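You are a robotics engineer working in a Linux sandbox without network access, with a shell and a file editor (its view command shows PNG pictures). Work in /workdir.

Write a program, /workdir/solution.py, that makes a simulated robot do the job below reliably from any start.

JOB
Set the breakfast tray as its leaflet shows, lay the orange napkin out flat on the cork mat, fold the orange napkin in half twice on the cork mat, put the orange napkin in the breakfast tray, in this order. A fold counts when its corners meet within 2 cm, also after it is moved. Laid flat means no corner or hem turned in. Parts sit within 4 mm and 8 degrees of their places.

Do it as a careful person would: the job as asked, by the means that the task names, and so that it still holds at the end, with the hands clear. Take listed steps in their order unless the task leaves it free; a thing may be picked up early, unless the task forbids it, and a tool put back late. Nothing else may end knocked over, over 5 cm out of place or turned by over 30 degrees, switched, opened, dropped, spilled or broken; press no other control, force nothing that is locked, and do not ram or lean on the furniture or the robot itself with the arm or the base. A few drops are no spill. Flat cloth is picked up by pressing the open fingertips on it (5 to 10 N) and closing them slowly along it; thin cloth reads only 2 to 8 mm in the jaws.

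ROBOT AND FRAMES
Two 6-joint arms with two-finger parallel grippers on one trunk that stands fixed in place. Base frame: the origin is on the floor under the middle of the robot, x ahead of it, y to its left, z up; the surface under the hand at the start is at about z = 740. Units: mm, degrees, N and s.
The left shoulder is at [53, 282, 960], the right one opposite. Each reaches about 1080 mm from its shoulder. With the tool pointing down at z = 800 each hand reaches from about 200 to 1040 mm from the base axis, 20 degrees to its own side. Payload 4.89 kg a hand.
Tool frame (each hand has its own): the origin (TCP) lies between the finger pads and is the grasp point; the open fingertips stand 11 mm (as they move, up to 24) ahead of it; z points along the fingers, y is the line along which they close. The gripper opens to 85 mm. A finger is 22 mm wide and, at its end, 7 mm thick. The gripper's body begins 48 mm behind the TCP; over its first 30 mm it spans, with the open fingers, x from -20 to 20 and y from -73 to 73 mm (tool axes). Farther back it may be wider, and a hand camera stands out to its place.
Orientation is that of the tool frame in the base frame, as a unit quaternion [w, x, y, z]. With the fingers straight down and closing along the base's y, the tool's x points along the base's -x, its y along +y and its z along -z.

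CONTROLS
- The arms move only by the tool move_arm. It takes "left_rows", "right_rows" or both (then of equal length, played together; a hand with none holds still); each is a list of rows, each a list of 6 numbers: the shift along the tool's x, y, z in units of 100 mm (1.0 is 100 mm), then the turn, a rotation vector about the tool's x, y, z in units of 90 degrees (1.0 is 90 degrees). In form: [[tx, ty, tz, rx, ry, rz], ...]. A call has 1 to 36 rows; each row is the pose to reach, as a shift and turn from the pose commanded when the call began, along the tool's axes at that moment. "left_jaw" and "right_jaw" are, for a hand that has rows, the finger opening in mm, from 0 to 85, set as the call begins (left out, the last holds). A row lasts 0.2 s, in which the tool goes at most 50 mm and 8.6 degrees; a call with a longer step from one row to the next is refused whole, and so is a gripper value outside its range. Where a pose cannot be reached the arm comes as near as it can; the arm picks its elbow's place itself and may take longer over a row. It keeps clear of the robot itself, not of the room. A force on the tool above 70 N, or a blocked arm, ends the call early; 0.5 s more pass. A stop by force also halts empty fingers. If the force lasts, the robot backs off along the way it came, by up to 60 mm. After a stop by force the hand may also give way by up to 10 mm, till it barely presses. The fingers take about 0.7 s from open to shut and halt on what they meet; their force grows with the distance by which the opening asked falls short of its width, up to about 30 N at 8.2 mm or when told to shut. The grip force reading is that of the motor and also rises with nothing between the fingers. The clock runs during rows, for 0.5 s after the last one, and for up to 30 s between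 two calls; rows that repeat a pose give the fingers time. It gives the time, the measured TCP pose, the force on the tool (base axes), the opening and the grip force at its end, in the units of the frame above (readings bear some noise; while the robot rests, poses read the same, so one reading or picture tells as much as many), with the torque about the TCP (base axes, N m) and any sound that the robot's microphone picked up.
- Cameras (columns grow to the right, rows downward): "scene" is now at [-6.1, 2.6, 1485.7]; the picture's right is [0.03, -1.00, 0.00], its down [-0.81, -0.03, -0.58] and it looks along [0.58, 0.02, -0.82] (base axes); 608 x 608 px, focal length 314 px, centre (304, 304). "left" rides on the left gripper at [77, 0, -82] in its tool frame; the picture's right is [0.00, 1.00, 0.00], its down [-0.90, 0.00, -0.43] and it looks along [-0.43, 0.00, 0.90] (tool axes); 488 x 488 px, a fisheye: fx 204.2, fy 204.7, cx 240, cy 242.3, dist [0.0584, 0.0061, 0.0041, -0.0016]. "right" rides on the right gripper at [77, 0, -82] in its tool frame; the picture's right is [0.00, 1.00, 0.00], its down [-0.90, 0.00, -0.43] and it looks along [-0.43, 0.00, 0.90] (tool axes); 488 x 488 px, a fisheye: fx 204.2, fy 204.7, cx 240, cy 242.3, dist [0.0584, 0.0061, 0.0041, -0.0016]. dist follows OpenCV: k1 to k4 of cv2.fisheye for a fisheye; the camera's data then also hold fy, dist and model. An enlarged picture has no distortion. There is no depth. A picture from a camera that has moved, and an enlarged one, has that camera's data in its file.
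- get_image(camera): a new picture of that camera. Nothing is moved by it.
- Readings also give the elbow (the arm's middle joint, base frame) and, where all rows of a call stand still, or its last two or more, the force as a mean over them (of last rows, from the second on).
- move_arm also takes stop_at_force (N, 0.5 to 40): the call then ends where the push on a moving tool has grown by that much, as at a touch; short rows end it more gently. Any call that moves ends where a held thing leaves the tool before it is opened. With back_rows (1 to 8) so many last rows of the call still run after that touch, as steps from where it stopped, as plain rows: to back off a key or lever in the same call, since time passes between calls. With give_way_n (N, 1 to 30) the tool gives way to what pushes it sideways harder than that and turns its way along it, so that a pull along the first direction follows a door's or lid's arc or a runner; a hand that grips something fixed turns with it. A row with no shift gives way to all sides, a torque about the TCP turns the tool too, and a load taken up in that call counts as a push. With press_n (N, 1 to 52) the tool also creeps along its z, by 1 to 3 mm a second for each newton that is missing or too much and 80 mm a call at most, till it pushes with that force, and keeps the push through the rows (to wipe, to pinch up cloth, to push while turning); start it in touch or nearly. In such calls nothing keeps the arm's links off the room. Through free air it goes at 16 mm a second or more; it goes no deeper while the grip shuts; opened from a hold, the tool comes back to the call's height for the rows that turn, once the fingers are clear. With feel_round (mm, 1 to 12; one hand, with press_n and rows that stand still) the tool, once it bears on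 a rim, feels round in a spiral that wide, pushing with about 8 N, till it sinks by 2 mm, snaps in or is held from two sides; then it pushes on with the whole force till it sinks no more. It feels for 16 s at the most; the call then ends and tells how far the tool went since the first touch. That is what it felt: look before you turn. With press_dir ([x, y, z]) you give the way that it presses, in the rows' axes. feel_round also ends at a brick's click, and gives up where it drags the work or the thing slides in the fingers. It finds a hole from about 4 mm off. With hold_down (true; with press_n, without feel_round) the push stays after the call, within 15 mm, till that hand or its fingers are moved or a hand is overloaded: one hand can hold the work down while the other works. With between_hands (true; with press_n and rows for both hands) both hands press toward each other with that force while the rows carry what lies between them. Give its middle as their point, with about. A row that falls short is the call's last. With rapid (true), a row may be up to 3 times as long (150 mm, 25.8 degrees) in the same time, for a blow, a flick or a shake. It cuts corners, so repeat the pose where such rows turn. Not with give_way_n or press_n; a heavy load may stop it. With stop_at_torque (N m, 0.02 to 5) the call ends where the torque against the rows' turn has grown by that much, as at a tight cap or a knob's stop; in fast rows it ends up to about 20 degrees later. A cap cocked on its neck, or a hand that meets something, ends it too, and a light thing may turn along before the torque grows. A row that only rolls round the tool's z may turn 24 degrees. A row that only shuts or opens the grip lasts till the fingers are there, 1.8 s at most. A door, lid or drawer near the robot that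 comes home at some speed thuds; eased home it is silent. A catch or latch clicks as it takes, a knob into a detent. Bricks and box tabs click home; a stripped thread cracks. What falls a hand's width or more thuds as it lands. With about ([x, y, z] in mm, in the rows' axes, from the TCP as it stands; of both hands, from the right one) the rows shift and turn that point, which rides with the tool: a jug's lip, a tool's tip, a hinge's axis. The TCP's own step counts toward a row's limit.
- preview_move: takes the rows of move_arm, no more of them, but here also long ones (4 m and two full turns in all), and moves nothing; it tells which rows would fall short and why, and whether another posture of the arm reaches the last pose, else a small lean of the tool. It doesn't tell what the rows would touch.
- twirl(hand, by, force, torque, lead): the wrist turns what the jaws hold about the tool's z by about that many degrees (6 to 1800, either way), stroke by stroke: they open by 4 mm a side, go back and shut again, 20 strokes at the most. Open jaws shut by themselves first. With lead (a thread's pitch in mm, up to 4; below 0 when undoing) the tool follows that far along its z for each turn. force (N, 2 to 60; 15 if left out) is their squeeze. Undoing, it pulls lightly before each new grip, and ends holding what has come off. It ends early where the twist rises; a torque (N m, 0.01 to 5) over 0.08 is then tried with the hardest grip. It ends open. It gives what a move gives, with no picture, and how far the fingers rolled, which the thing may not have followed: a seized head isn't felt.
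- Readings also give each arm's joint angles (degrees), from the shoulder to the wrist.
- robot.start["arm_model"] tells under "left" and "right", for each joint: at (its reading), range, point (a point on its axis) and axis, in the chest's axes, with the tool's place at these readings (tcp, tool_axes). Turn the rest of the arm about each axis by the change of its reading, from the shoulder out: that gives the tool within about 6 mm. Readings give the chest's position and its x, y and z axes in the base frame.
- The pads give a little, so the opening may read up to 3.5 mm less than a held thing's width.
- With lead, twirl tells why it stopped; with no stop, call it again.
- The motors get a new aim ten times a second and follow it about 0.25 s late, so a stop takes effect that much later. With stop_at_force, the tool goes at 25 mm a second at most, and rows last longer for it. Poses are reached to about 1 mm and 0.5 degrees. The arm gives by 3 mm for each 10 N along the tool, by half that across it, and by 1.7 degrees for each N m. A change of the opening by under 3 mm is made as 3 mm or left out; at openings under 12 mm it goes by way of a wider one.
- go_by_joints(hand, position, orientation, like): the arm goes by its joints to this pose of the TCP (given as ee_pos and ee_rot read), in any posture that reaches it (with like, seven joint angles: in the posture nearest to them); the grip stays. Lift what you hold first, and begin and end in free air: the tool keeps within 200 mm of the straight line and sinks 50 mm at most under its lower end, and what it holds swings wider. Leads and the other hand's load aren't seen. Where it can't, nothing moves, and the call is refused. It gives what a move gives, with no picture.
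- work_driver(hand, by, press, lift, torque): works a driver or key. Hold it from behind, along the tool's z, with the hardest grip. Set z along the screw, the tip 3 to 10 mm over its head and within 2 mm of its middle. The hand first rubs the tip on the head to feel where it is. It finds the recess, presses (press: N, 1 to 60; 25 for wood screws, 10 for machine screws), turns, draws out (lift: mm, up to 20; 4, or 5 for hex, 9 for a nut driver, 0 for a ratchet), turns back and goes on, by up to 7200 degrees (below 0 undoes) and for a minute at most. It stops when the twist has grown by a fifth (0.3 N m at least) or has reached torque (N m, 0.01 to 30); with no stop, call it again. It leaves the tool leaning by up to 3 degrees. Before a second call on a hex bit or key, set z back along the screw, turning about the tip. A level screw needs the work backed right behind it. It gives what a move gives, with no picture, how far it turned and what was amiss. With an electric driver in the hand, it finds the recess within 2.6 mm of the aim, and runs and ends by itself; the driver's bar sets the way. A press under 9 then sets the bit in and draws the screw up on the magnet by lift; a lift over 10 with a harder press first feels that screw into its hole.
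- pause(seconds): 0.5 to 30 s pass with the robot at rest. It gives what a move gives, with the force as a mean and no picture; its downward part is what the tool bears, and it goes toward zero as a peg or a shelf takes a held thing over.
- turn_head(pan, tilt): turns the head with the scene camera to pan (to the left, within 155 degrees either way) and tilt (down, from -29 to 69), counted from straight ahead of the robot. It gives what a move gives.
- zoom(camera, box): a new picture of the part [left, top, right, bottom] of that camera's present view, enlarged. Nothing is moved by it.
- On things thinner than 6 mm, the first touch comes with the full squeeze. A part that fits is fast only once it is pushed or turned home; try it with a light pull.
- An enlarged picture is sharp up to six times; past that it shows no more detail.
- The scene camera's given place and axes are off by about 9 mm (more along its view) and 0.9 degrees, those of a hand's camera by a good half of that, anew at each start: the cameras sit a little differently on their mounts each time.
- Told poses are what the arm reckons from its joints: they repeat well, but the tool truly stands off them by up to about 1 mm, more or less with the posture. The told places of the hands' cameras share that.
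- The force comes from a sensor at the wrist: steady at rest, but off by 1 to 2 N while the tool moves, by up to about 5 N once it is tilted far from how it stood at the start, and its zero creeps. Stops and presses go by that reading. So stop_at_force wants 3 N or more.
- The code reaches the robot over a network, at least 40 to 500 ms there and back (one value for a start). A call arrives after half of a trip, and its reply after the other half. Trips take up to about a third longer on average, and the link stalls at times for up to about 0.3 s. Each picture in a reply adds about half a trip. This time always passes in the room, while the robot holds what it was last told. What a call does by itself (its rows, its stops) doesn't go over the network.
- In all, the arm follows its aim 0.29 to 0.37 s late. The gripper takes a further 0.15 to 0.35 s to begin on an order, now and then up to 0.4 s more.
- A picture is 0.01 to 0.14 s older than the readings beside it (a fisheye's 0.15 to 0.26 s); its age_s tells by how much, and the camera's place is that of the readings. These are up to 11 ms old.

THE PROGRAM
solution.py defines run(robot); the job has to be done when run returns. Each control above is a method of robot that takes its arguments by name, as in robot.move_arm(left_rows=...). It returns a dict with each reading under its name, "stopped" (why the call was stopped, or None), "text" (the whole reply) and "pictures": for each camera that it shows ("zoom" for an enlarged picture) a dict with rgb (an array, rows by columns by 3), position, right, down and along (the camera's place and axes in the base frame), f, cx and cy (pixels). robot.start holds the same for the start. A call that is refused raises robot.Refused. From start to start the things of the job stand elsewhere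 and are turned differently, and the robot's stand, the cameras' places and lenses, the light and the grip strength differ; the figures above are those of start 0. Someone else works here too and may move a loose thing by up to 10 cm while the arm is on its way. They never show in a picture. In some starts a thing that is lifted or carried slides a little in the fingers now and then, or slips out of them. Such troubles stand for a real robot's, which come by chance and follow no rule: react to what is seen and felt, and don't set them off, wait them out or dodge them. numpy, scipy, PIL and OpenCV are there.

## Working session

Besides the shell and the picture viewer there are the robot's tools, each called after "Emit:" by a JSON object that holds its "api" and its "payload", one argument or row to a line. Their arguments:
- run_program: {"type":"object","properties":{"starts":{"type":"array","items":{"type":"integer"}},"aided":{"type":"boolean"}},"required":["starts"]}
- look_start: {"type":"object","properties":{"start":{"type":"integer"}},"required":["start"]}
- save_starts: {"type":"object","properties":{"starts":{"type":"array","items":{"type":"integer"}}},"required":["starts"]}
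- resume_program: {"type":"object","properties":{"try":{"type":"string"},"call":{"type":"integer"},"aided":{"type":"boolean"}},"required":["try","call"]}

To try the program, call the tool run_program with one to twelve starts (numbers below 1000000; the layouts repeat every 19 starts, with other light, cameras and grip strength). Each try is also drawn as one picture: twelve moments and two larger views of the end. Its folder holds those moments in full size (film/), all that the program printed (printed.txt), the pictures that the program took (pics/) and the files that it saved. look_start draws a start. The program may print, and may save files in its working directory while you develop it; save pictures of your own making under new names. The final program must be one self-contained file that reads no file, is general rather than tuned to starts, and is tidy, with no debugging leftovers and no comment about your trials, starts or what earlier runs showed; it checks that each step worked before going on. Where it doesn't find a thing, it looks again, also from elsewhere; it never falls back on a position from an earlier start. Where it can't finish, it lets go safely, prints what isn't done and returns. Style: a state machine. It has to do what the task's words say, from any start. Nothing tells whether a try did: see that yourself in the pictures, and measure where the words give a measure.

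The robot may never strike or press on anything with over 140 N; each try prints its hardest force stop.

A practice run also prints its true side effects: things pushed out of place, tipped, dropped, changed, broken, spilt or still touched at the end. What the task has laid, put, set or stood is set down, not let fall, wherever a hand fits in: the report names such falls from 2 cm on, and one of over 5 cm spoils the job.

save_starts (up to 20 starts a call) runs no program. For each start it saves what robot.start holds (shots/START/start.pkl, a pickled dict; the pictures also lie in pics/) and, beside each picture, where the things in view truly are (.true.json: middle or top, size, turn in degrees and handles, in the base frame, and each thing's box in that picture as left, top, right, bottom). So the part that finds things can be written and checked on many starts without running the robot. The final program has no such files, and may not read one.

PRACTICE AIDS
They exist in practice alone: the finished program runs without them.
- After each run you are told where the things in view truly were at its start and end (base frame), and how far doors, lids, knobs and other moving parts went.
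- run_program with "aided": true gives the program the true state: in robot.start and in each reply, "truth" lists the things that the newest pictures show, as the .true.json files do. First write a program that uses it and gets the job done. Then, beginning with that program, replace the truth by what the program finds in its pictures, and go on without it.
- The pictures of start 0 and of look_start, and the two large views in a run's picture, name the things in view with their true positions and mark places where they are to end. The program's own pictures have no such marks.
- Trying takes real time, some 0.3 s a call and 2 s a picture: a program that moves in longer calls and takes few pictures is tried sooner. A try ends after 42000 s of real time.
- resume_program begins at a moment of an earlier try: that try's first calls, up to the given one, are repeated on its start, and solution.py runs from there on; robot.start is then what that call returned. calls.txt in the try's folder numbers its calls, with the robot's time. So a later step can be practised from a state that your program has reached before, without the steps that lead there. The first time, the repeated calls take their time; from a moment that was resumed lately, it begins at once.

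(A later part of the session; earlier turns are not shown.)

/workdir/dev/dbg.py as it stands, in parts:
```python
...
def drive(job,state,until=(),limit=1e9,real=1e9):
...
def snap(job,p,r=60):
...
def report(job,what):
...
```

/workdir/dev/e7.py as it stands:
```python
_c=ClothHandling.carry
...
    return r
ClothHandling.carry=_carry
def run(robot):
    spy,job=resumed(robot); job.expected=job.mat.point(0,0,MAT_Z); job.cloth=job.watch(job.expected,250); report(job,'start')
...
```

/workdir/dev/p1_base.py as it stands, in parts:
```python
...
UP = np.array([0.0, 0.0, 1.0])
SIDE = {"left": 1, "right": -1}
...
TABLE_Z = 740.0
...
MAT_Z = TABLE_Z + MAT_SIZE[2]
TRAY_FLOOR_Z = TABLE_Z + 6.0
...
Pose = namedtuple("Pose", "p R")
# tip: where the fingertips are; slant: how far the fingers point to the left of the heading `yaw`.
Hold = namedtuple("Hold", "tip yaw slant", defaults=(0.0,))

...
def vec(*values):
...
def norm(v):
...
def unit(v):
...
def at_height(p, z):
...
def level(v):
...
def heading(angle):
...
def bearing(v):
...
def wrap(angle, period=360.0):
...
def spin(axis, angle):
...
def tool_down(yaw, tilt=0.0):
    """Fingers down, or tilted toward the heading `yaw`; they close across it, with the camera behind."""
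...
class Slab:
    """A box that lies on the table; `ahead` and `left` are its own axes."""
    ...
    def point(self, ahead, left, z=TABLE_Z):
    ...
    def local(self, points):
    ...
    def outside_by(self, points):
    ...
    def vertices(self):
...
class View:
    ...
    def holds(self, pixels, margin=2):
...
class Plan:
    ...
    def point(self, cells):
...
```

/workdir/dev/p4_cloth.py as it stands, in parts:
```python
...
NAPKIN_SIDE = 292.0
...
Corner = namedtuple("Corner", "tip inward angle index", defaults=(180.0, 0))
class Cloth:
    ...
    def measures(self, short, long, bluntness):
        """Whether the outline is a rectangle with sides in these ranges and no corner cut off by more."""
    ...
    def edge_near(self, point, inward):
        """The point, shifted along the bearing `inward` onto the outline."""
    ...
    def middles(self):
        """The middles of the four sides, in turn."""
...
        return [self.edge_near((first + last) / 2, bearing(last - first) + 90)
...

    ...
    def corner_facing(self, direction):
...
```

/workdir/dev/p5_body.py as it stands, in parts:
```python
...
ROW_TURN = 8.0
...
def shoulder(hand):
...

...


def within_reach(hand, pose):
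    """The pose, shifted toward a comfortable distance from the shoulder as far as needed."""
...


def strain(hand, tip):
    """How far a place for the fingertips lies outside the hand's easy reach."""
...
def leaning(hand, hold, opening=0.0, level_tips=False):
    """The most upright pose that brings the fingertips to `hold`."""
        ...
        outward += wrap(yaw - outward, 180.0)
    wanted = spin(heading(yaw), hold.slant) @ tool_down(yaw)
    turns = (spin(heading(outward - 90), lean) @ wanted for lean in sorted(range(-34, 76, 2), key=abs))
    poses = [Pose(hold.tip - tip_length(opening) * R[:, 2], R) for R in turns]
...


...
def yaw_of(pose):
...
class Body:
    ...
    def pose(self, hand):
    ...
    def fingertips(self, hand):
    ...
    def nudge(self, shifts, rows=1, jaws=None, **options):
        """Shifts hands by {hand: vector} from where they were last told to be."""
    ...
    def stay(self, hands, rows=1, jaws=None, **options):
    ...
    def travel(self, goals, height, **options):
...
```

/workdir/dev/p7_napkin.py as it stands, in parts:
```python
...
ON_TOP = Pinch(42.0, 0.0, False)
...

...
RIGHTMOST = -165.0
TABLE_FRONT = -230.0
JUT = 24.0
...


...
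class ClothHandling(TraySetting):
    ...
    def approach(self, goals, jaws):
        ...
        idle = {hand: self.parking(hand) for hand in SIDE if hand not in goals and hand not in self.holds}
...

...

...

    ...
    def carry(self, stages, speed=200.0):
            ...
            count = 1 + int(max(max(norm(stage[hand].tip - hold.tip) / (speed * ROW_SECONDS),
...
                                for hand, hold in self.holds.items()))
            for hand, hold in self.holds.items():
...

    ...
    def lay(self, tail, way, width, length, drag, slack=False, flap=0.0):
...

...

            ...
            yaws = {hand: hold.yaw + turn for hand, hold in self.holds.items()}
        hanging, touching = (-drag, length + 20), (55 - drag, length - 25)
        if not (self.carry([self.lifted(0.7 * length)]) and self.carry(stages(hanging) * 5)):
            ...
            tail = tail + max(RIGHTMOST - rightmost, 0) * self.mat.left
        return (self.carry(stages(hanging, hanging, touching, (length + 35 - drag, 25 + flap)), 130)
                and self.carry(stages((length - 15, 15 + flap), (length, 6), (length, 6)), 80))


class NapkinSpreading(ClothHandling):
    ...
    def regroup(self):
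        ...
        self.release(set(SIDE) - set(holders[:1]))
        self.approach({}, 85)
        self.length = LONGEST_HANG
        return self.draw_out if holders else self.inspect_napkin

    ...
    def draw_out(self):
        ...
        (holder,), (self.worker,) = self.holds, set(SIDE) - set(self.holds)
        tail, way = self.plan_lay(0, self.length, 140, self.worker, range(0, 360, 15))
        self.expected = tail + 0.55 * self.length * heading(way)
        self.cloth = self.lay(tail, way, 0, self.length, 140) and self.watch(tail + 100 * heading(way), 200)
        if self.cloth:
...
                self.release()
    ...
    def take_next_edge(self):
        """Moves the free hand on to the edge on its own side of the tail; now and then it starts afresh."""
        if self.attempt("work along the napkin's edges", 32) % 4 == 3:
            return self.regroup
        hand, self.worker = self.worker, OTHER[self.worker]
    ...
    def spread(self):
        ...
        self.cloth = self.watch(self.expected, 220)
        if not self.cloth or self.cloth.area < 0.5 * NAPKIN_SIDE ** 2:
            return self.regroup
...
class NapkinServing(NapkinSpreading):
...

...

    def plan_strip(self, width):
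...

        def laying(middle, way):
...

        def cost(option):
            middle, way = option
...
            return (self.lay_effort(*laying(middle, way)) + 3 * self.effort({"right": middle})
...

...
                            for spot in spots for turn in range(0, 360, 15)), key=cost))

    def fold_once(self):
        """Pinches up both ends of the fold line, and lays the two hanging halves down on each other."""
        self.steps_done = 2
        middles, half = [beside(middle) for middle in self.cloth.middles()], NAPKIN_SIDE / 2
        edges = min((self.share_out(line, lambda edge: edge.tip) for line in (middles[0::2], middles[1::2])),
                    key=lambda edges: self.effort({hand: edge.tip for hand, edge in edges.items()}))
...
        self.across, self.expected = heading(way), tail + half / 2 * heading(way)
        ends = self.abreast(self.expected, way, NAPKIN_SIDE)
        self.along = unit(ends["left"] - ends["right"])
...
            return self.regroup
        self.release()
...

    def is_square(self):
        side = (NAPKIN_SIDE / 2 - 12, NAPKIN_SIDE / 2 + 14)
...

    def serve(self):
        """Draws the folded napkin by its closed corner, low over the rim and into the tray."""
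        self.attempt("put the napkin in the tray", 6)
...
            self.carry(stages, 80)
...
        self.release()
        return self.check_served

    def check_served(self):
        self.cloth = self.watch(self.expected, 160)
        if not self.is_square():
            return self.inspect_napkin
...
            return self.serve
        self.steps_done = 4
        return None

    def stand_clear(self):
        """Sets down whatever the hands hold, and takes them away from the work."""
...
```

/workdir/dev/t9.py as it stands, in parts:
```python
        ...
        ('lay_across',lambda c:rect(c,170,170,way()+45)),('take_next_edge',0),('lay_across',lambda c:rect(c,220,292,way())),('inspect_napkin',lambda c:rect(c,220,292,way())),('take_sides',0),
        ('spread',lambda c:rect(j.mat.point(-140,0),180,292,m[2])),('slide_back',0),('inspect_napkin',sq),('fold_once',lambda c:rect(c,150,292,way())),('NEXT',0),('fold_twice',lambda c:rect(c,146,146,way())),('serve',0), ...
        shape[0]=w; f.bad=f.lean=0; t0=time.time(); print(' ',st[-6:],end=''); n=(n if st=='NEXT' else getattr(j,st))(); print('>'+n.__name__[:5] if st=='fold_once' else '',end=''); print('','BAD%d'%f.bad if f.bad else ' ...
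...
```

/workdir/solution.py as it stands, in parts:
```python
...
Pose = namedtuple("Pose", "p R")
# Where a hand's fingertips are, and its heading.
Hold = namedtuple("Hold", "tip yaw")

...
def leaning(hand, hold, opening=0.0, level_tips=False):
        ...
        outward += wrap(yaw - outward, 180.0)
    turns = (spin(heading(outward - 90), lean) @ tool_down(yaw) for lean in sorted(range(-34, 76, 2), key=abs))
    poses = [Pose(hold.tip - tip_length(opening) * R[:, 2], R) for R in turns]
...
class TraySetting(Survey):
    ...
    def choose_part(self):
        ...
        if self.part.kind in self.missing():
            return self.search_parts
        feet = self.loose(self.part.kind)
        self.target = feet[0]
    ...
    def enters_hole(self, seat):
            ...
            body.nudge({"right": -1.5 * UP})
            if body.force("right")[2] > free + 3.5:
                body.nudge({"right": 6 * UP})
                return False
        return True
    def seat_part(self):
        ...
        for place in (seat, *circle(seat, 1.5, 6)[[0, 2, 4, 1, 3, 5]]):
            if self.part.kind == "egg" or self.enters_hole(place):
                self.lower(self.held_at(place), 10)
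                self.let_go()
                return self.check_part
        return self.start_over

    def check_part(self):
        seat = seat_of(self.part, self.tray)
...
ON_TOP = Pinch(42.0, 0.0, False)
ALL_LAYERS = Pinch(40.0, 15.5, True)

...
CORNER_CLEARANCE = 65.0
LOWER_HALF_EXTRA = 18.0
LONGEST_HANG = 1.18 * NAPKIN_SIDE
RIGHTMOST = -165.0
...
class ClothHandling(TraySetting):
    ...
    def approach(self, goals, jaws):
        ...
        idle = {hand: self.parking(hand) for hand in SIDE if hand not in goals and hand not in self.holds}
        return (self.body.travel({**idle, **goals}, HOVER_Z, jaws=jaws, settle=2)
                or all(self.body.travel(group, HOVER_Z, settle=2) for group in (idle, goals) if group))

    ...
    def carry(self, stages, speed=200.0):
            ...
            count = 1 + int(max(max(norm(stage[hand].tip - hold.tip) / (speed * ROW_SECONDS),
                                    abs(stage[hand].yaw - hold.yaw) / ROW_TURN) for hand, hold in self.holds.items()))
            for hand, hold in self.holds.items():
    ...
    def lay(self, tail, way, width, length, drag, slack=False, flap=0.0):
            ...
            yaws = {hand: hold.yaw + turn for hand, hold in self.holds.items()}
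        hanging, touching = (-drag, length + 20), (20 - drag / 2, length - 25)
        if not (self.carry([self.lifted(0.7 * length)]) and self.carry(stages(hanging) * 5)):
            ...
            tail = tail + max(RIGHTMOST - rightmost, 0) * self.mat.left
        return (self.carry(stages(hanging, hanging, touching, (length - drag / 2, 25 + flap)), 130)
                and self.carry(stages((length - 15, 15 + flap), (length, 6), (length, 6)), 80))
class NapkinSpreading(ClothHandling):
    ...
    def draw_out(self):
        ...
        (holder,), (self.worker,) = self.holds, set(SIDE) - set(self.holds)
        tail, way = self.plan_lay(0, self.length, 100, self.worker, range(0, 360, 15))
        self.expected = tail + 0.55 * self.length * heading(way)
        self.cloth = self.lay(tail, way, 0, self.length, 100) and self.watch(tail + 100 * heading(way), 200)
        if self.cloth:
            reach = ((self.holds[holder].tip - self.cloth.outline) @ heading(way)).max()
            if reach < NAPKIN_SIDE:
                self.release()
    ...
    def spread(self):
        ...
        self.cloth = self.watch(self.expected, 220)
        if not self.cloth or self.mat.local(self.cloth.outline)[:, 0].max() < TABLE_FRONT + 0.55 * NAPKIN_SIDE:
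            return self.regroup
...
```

```bash
cd /workdir && python3 - <<'E'
def rep(a,b):
    global s
    assert s.count(a)==1,(s.count(a),a); s=s.replace(a,b)
p='dev/p1_base.py'; s=open(p).read()
rep('''# Where a hand's fingertips are, and its heading.
Hold = namedtuple("Hold", "tip yaw")''','''# tip: where the fingertips are; slant: how far the fingers point to the left of the heading `yaw`.
Hold = namedtuple("Hold", "tip yaw slant", defaults=(0.0,))''')
open(p,'w').write(s)
p='dev/p5_body.py'; s=open(p).read()
rep('''    turns = (spin(heading(outward - 90), lean) @ tool_down(yaw) for''','''    wanted = spin(heading(yaw), hold.slant) @ tool_down(yaw)
    turns = (spin(heading(outward - 90), lean) @ wanted for''')
rep('''def within_reach(''','''def clear_of_trunk(pose):
    wrist = level(pose.p - 242.0 * pose.R[:, 2])
    return norm(wrist) > 190 and all(norm(wrist - vec(53, 282 * side, 0)) > 225 for side in SIDE.values())


def within_reach(''')
open(p,'w').write(s)

p='dev/p4_cloth.py'; s=open(p).read()
rep('''        """The middles of the four sides, in turn."""
        frame = self.frame()
        return [self.edge_near((first + last) / 2, bearing(last - first) + 90)
                for first, last in zip(frame, np.roll(frame, -1, axis=0))]''','''        """The middles of the four sides, in turn."""
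        tips = [self.outline[np.argmax(self.outline @ (corner - self.centre))] for corner in self.frame()]
        return [self.edge_near((first + last) / 2, bearing(last - first) + 90)
                for first, last in zip(tips, np.roll(tips, -1, axis=0))]''')
open(p,'w').write(s)

p='dev/p6_tray.py'; s=open(p).read()
rep('''            if self.part.kind == "egg" or self.enters_hole(place):
                self.lower(self.held_at(place), 10)
                self.let_go()
                return self.check_part
''','''            if self.part.kind == "egg" or self.enters_hole(place):
                self.lower(self.held_at(place), 10)
                if self.body.pose("right").p[2] < self.held_at(place).p[2] + (10 if self.part.kind == "egg" else 5.5):
                    self.let_go()
                    return self.check_part
            self.body.nudge({"right": 7 * UP})
''')
rep('''                body.nudge({"right": 6 * UP})
''','')
rep("free + 3.5:","free + 2.8:")
rep('''            return self.search_parts
        self.waiting.pop(0)''','''            self.attempt("seat the " + self.part.name, 4)
            self.source = self.held_at(seat + 3 * UP)
            return self.seat_part if self.grasp() else self.start_over
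        self.waiting.pop(0)''')
open(p,'w').write(s)

p='dev/p7_napkin.py'; s=open(p).read()
rep("LOWER_HALF_EXTRA = 18.0\n","")
rep("TABLE_FRONT = -230.0\n","TABLE_FRONT = -230.0\nJUT = 24.0\n")
rep("ALL_LAYERS = Pinch(40.0, 15.5, True)","ALL_LAYERS = Pinch(48.0, 19.5, True)")
rep('''        return (self.body.travel({**idle, **goals}, HOVER_Z, jaws=jaws, settle=2)
                or all(self.body.travel(group, HOVER_Z, settle=2) for group in (idle, goals) if group))''','''        goals = {**idle, **goals}

        def one_by_one():
            return all([self.body.travel({hand: goal}, HOVER_Z, settle=2) for hand, goal in goals.items()])

        return self.body.travel(goals, HOVER_Z, jaws=jaws, settle=2) or one_by_one() or one_by_one()''')
rep("(20 - drag / 2, length - 25)","(55 - drag, length - 25)"); rep("(length - drag / 2, 25 + flap)","(length + 35 - drag, 25 + flap)")
rep('''        self.length = LONGEST_HANG
        return self.draw_out if holders''','''        self.approach({}, 85)
        self.length = LONGEST_HANG
        return self.draw_out if holders''')
rep("self.plan_lay(0, self.length, 100,","self.plan_lay(0, self.length, 140,"); rep("0, self.length, 100) and","0, self.length, 140) and")
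rep('''            reach = ((self.holds[holder].tip - self.cloth.outline) @ heading(way)).max()
            if reach < NAPKIN_SIDE:''','''            reach = norm(self.holds[holder].tip - self.cloth.outline).max()
            if reach < 0.91 * NAPKIN_SIDE:''')
rep('''% 4 == 3:
            return self.draw_out''','''% 4 == 3:
            return self.regroup''')
rep('''self.mat.local(self.cloth.outline)[:, 0].max() < TABLE_FRONT + 0.55 * NAPKIN_SIDE:''','''self.cloth.area < 0.5 * NAPKIN_SIDE ** 2:''')
a=s.index('    def plan_strip'); b=s.index('    def is_square')
s=s[:a]+'''    def edge_hold(self, left):
        """The hand and the slanted hold that can grip cloth by its faces where it juts over the table's edge."""
        tip = self.mat.point(TABLE_FRONT - 5, left, TABLE_Z + 1)
        hand = self.best_hand(self.mat.point(200, left))
        yaw = turned_to(bearing(tip - shoulder(hand)), self.mat.yaw)
        return hand, Hold(tip, yaw, wrap(self.mat.yaw - yaw) / 2)

    def plan_strip(self, width):
        """How to lay the first fold: if the arms allow, with one end jutting over the table's edge."""
        half, mat = NAPKIN_SIDE / 2, self.mat

        def laying(middle, way):
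            return middle - half / 2 * heading(way), way, width, half - RIDGE, 70

        def cost(option):
            middle, way = option
            margin = mat.outside_by(Slab((half, NAPKIN_SIDE, 0), *middle[:2], way).vertices()).max()
            return (self.lay_effort(*laying(middle, way)) + 3 * self.effort({"right": middle})
                    + 100 * max(margin + 25, 0) + 60 * heading(way) @ mat.left)

        for left in sorted(range(-60, 81, 10), key=lambda left: abs(left - 20)):
            middle = mat.point(TABLE_FRONT - JUT + half, left, MAT_Z)
            if clear_of_trunk(leaning(*self.edge_hold(left))) and strain("left", middle + half * mat.ahead) < 100:
                return laying(middle, mat.yaw - 90)
        spots = itertools.product(range(-90, 91, 15), repeat=2)
        return laying(*min(((mat.point(*spot, MAT_Z), mat.yaw + turn)
                            for spot in spots for turn in range(0, 360, 15)), key=cost))

    def fold_once(self):
        """Pinches up both ends of the fold line, and lays the two hanging halves down on each other."""
        self.steps_done = 2
        middles, half = [beside(middle) for middle in self.cloth.middles()], NAPKIN_SIDE / 2
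        edges = min((self.share_out(line, lambda edge: edge.tip) for line in (middles[0::2], middles[1::2])),
                    key=lambda edges: self.effort({hand: edge.tip for hand, edge in edges.items()}))
        tail, way, *_ = laying = self.plan_strip(norm(edges["left"].tip - edges["right"].tip))
        self.across, self.expected = heading(way), tail + half / 2 * heading(way)
        ends = self.abreast(self.expected, way, NAPKIN_SIDE)
        self.along = unit(ends["left"] - ends["right"])
        if self.pinch(edges) and not self.lay(*laying):
            return self.regroup
        self.release()
        self.cloth = self.watch(self.expected, 210)
        if not (self.cloth and self.cloth.measures((half - 11, half + 11), (NAPKIN_SIDE - 14, NAPKIN_SIDE + 18), 14)):
            return self.inspect_napkin
        return self.grip_end if self.mat.local(self.strip_end(-1).tip)[0] < TABLE_FRONT - 10 else self.pinch_end

    def strip_end(self, sign):
        corner = self.cloth.corner_facing(sign * self.along - self.across)
        return self.cloth.edge_near(corner + 60 * self.across, bearing(-sign * self.along))

    def grip_end(self):
        """Slips a finger under the end that juts over the table's edge, and grips both layers flat."""
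        hand, hold = self.edge_hold(self.mat.local(self.strip_end(-1).tip)[1])
        above, *way_in = (leaning(hand, hold._replace(tip=hold.tip - back * self.along + up * UP))
                          for back, up in ((0, 60), (14, 20), (14, 0), (0, 0)))
        if not (self.approach({hand: above}, 50) and self.body.move({hand: way_in}, 80, settle=1)):
            return self.inspect_napkin
        self.body.stay([hand], jaws=0)
        self.holds[hand] = hold
        return self.fold_twice if self.gripping() else self.inspect_napkin

    def pinch_end(self):
        """Sweeps up an end that lies on the mat."""
        end = self.strip_end(-1)
        hand = self.best_hand(end.tip, self.strip_end(1).tip)
        return self.fold_twice if self.pinch({hand: end}, ALL_LAYERS) else self.inspect_napkin

    def fold_twice(self):
        """Turns the held end of the strip over onto the other end."""
        (hand, (start, yaw, slant)), = self.holds.items()
        first, last = self.strip_end(-1).tip, self.strip_end(1).tip
        span = level(first + last - 2 * start)
        self.carry([{hand: Hold(at_height(start + share * span, MAT_Z + 12 + rise * norm(span)), yaw, tilt * slant)}
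                    for share, rise, tilt in PAGE_TURN], 100)
        if slant:
            self.body.stay([hand], jaws=20)
            self.body.nudge({hand: 25 * (self.along + UP)}, 3)
        self.release()
        self.expected = last - NAPKIN_SIDE / 4 * self.along
        self.cloth = self.watch(self.expected, 160)
        return self.check_tray if self.is_square() else self.inspect_napkin

'''+s[b:]
rep("JUT = 24.0\n","""JUT = 24.0
# The second fold's way: (share of the span, height per span, share of the hand's first slant).
PAGE_TURN = ((0.03, 0.1, 1), (0.2, 0.29, 0.8), (0.5, 0.38, 0), (0.8, 0.23, -0.8), (0.95, 0.07, -0.8), (1, 0, -0.8))
""")
rep('''                                    abs(stage[hand].yaw - hold.yaw) / ROW_TURN) for hand''','''                                    norm(np.subtract(stage[hand][1:], hold[1:])) / ROW_TURN)
                                for hand''')
a=s.index('    def serve'); b=s.index('    def stand_clear')
s=s[:a]+'''    def serve(self):
        """Draws the folded napkin by its closed corner, low over the rim and into the tray."""
        self.attempt("put the napkin in the tray", 6)
        corner = self.cloth.corner_facing(self.across - self.along)
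        way, goal, lead = bearing(corner - self.cloth.centre), self.tray.point(0, 40, TRAY_FLOOR_Z), 62.0
        if self.pinch({"right": Corner(corner, way + 180)}, ALL_LAYERS):
            stages = [self.lifted(20)]
            tip, yaw, _ = self.holds["right"]
            while norm(goal - tip + lead * heading(way)) > 110 and len(stages) < 25:
                turn = np.clip(wrap(bearing(goal - tip) - way), -20, 20)
                way, yaw = way + turn, yaw + turn
                tip = at_height(tip + 30 * heading(way), MAT_Z + 45)
                stages.append({"right": Hold(tip, yaw)})
            stages += [{"right": Hold(goal + share * lead * heading(way) + height * UP, yaw)}
                       for share, height in ((0.3, 35), (1, 10))][len(stages) == 1:]
            self.carry(stages, 80)
            way += wrap(yaw_of(self.body.pose("right")) - yaw)
            self.across, self.along = heading(way + 45), heading(way + 135)
            self.expected = at_height(self.body.fingertips("right") - lead * heading(way), TRAY_FLOOR_Z)
        self.release()
        return self.check_served

    def check_served(self):
        self.cloth = self.watch(self.expected, 160)
        if not self.is_square():
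            return self.inspect_napkin
        if self.tray.outside_by(self.cloth.outline).max() > 0:
            return self.serve
        self.steps_done = 4
        return None

'''+s[b:]
open(p,'w').write(s)
open('dev/e7.py','w').write('''_c=ClothHandling.carry
def _carry(job,st,*a,**k):
    if STATE[0]=='fold_twice':
        for part in (st[:2],st[2:4],st[4:]):
            snap(job,list(job.holds.values())[0].tip,130); r=_c(job,part,*a,**k)
    else: r=_c(job,st,*a,**k)
    if STATE[0] in('fold_twice','serve'): snap(job,list(job.holds.values())[0].tip,150)
    return r
ClothHandling.carry=_carry
def run(robot):
    spy,job=resumed(robot); job.expected=job.mat.point(0,0,MAT_Z); job.cloth=job.watch(job.expected,250); report(job,'start')
    drive(job,job.fold_once,until=('inspect_napkin','regroup'))
''')
E
sed -i "s/('fold_once',lambda c:rect(c,150,292,way())),/('fold_once',lambda c:rect(c,150,292,way())),('NEXT',0),/; s/n=getattr(j,st)()/n=(n if st=='NEXT' else getattr(j,st))(); print('>'+n.__name__[:5] if st=='fold_once' else '',end='')/" dev/t9.py; python3 dev/t9.py | sed 's/.*napkin *; *d_once/once/'
```

```text
(463, 125, 0)
once [ [52. 52.] 225]>pinch   3s;  NEXT  lean1 ;  _twice   ;  serve  lean1 ;  served   ;
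(613, -25, 0)
once [ [-108.   83.] -90]>grip_   ;  NEXT  lean45 ;  _twice  lean45 ;  serve  lean1 ;  served   ;
(713, 125, 0)
once [ [-108.   93.] -90]>pinch  lean20 ;  NEXT  lean1 ;  _twice   ;  serve  lean1 ;  served   ;
(813, 175, 0)
once [ [-108.   93.] -90]>pinch  lean52 ;  NEXT  lean1 ;  _twice   ;  serve  lean1 ;  served   ;
(663, -486, -45)
once [ [ 19. 116.] 255]>pinch  lean16 2s;  NEXT  lean1 ;  _twice   ;  serve  lean1 ;  served   ;
```

```bash
cd /workdir; ls; ls dev; wc -l dev/p*.py; cat mk mf rs
```

```text
__pycache__
dev
dr.py
fd.py
lg
mf
mk
mont.py
pics
rs
runs
shots
sm.py
solution.py
st
start0
dbg.py
e1.py
e2.py
e3.py
e4.py
e5.py
e6.py
e7.py
e8.py
e9.py
lp.py
old_p7.txt
old_p7b.txt
old_p7c.txt
old_p7d.txt
old_p7e.txt
old_p7f.txt
p1_base.py
p2_see.py
p3_parts.py
p4_cloth.py
p5_body.py
p6_tray.py
p7_napkin.py
p9_main.py
res.py
t1.py
t10.py
t2.py
t3.py
t4.py
t5.py
t6.py
t7.py
t8.py
t9.py
tl.py
xlib.py
xs.py
  180 dev/p1_base.py
  133 dev/p2_see.py
  190 dev/p3_parts.py
  121 dev/p4_cloth.py
  202 dev/p5_body.py
  311 dev/p6_tray.py
  510 dev/p7_napkin.py
   11 dev/p9_main.py
 1658 total
#!/bin/bash
cd /workdir/dev; cat "$@" > ../solution.py; python3 -m py_compile ../solution.py; date
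#!/bin/bash
# full job with logging
cd /workdir; ./mk p1_base.py p2_see.py p3_parts.py p4_cloth.py p5_body.py p6_tray.py p7_napkin.py dbg.py e9.py
#!/bin/bash
# ./rs TRYDIR driver.py : builds solution.py for resume_program with that try's calibration
cd /workdir
python3 - "$1" <<'P'
import pickle,sys
e,m,t=pickle.load(open('runs/%s/cal.pkl'%sys.argv[1],'rb'))
open('dev/res.py','w').write(f'''
def resumed(robot,cls=None):
    spy=Spy(robot); job=(cls or NapkinServing)(Body(spy)); job.waiting=[]
    e={{k:np.array(v) for k,v in {({k:v.tolist() for k,v in e.items()})}.items()}}
    job.body.errors.update(e); job.mat=Slab(MAT_SIZE,*{m.tolist()}); job.tray=Slab(TRAY_SIZE,*{t.tolist()}); job.facing=0.7*job.mat.yaw
    pickle.dump((e,job.mat.place,job.tray.place),open('cal.pkl','wb'))
    for h in SIDE:
        if 0.4<job.body.opening(h)<12:
            p=job.body.pose(h); job.holds[h]=Hold(p.p+24*p.R[:,2],wrap(yaw_of(p)))
    job.cloth=Cloth(circle(job.mat.point(0,0,MAT_Z),100)); job.napkin=job.cloth.centre
    return spy,job
''')
P
./mk p1_base.py p2_see.py p3_parts.py p4_cloth.py p5_body.py p6_tray.py p7_napkin.py dbg.py res.py $2
```

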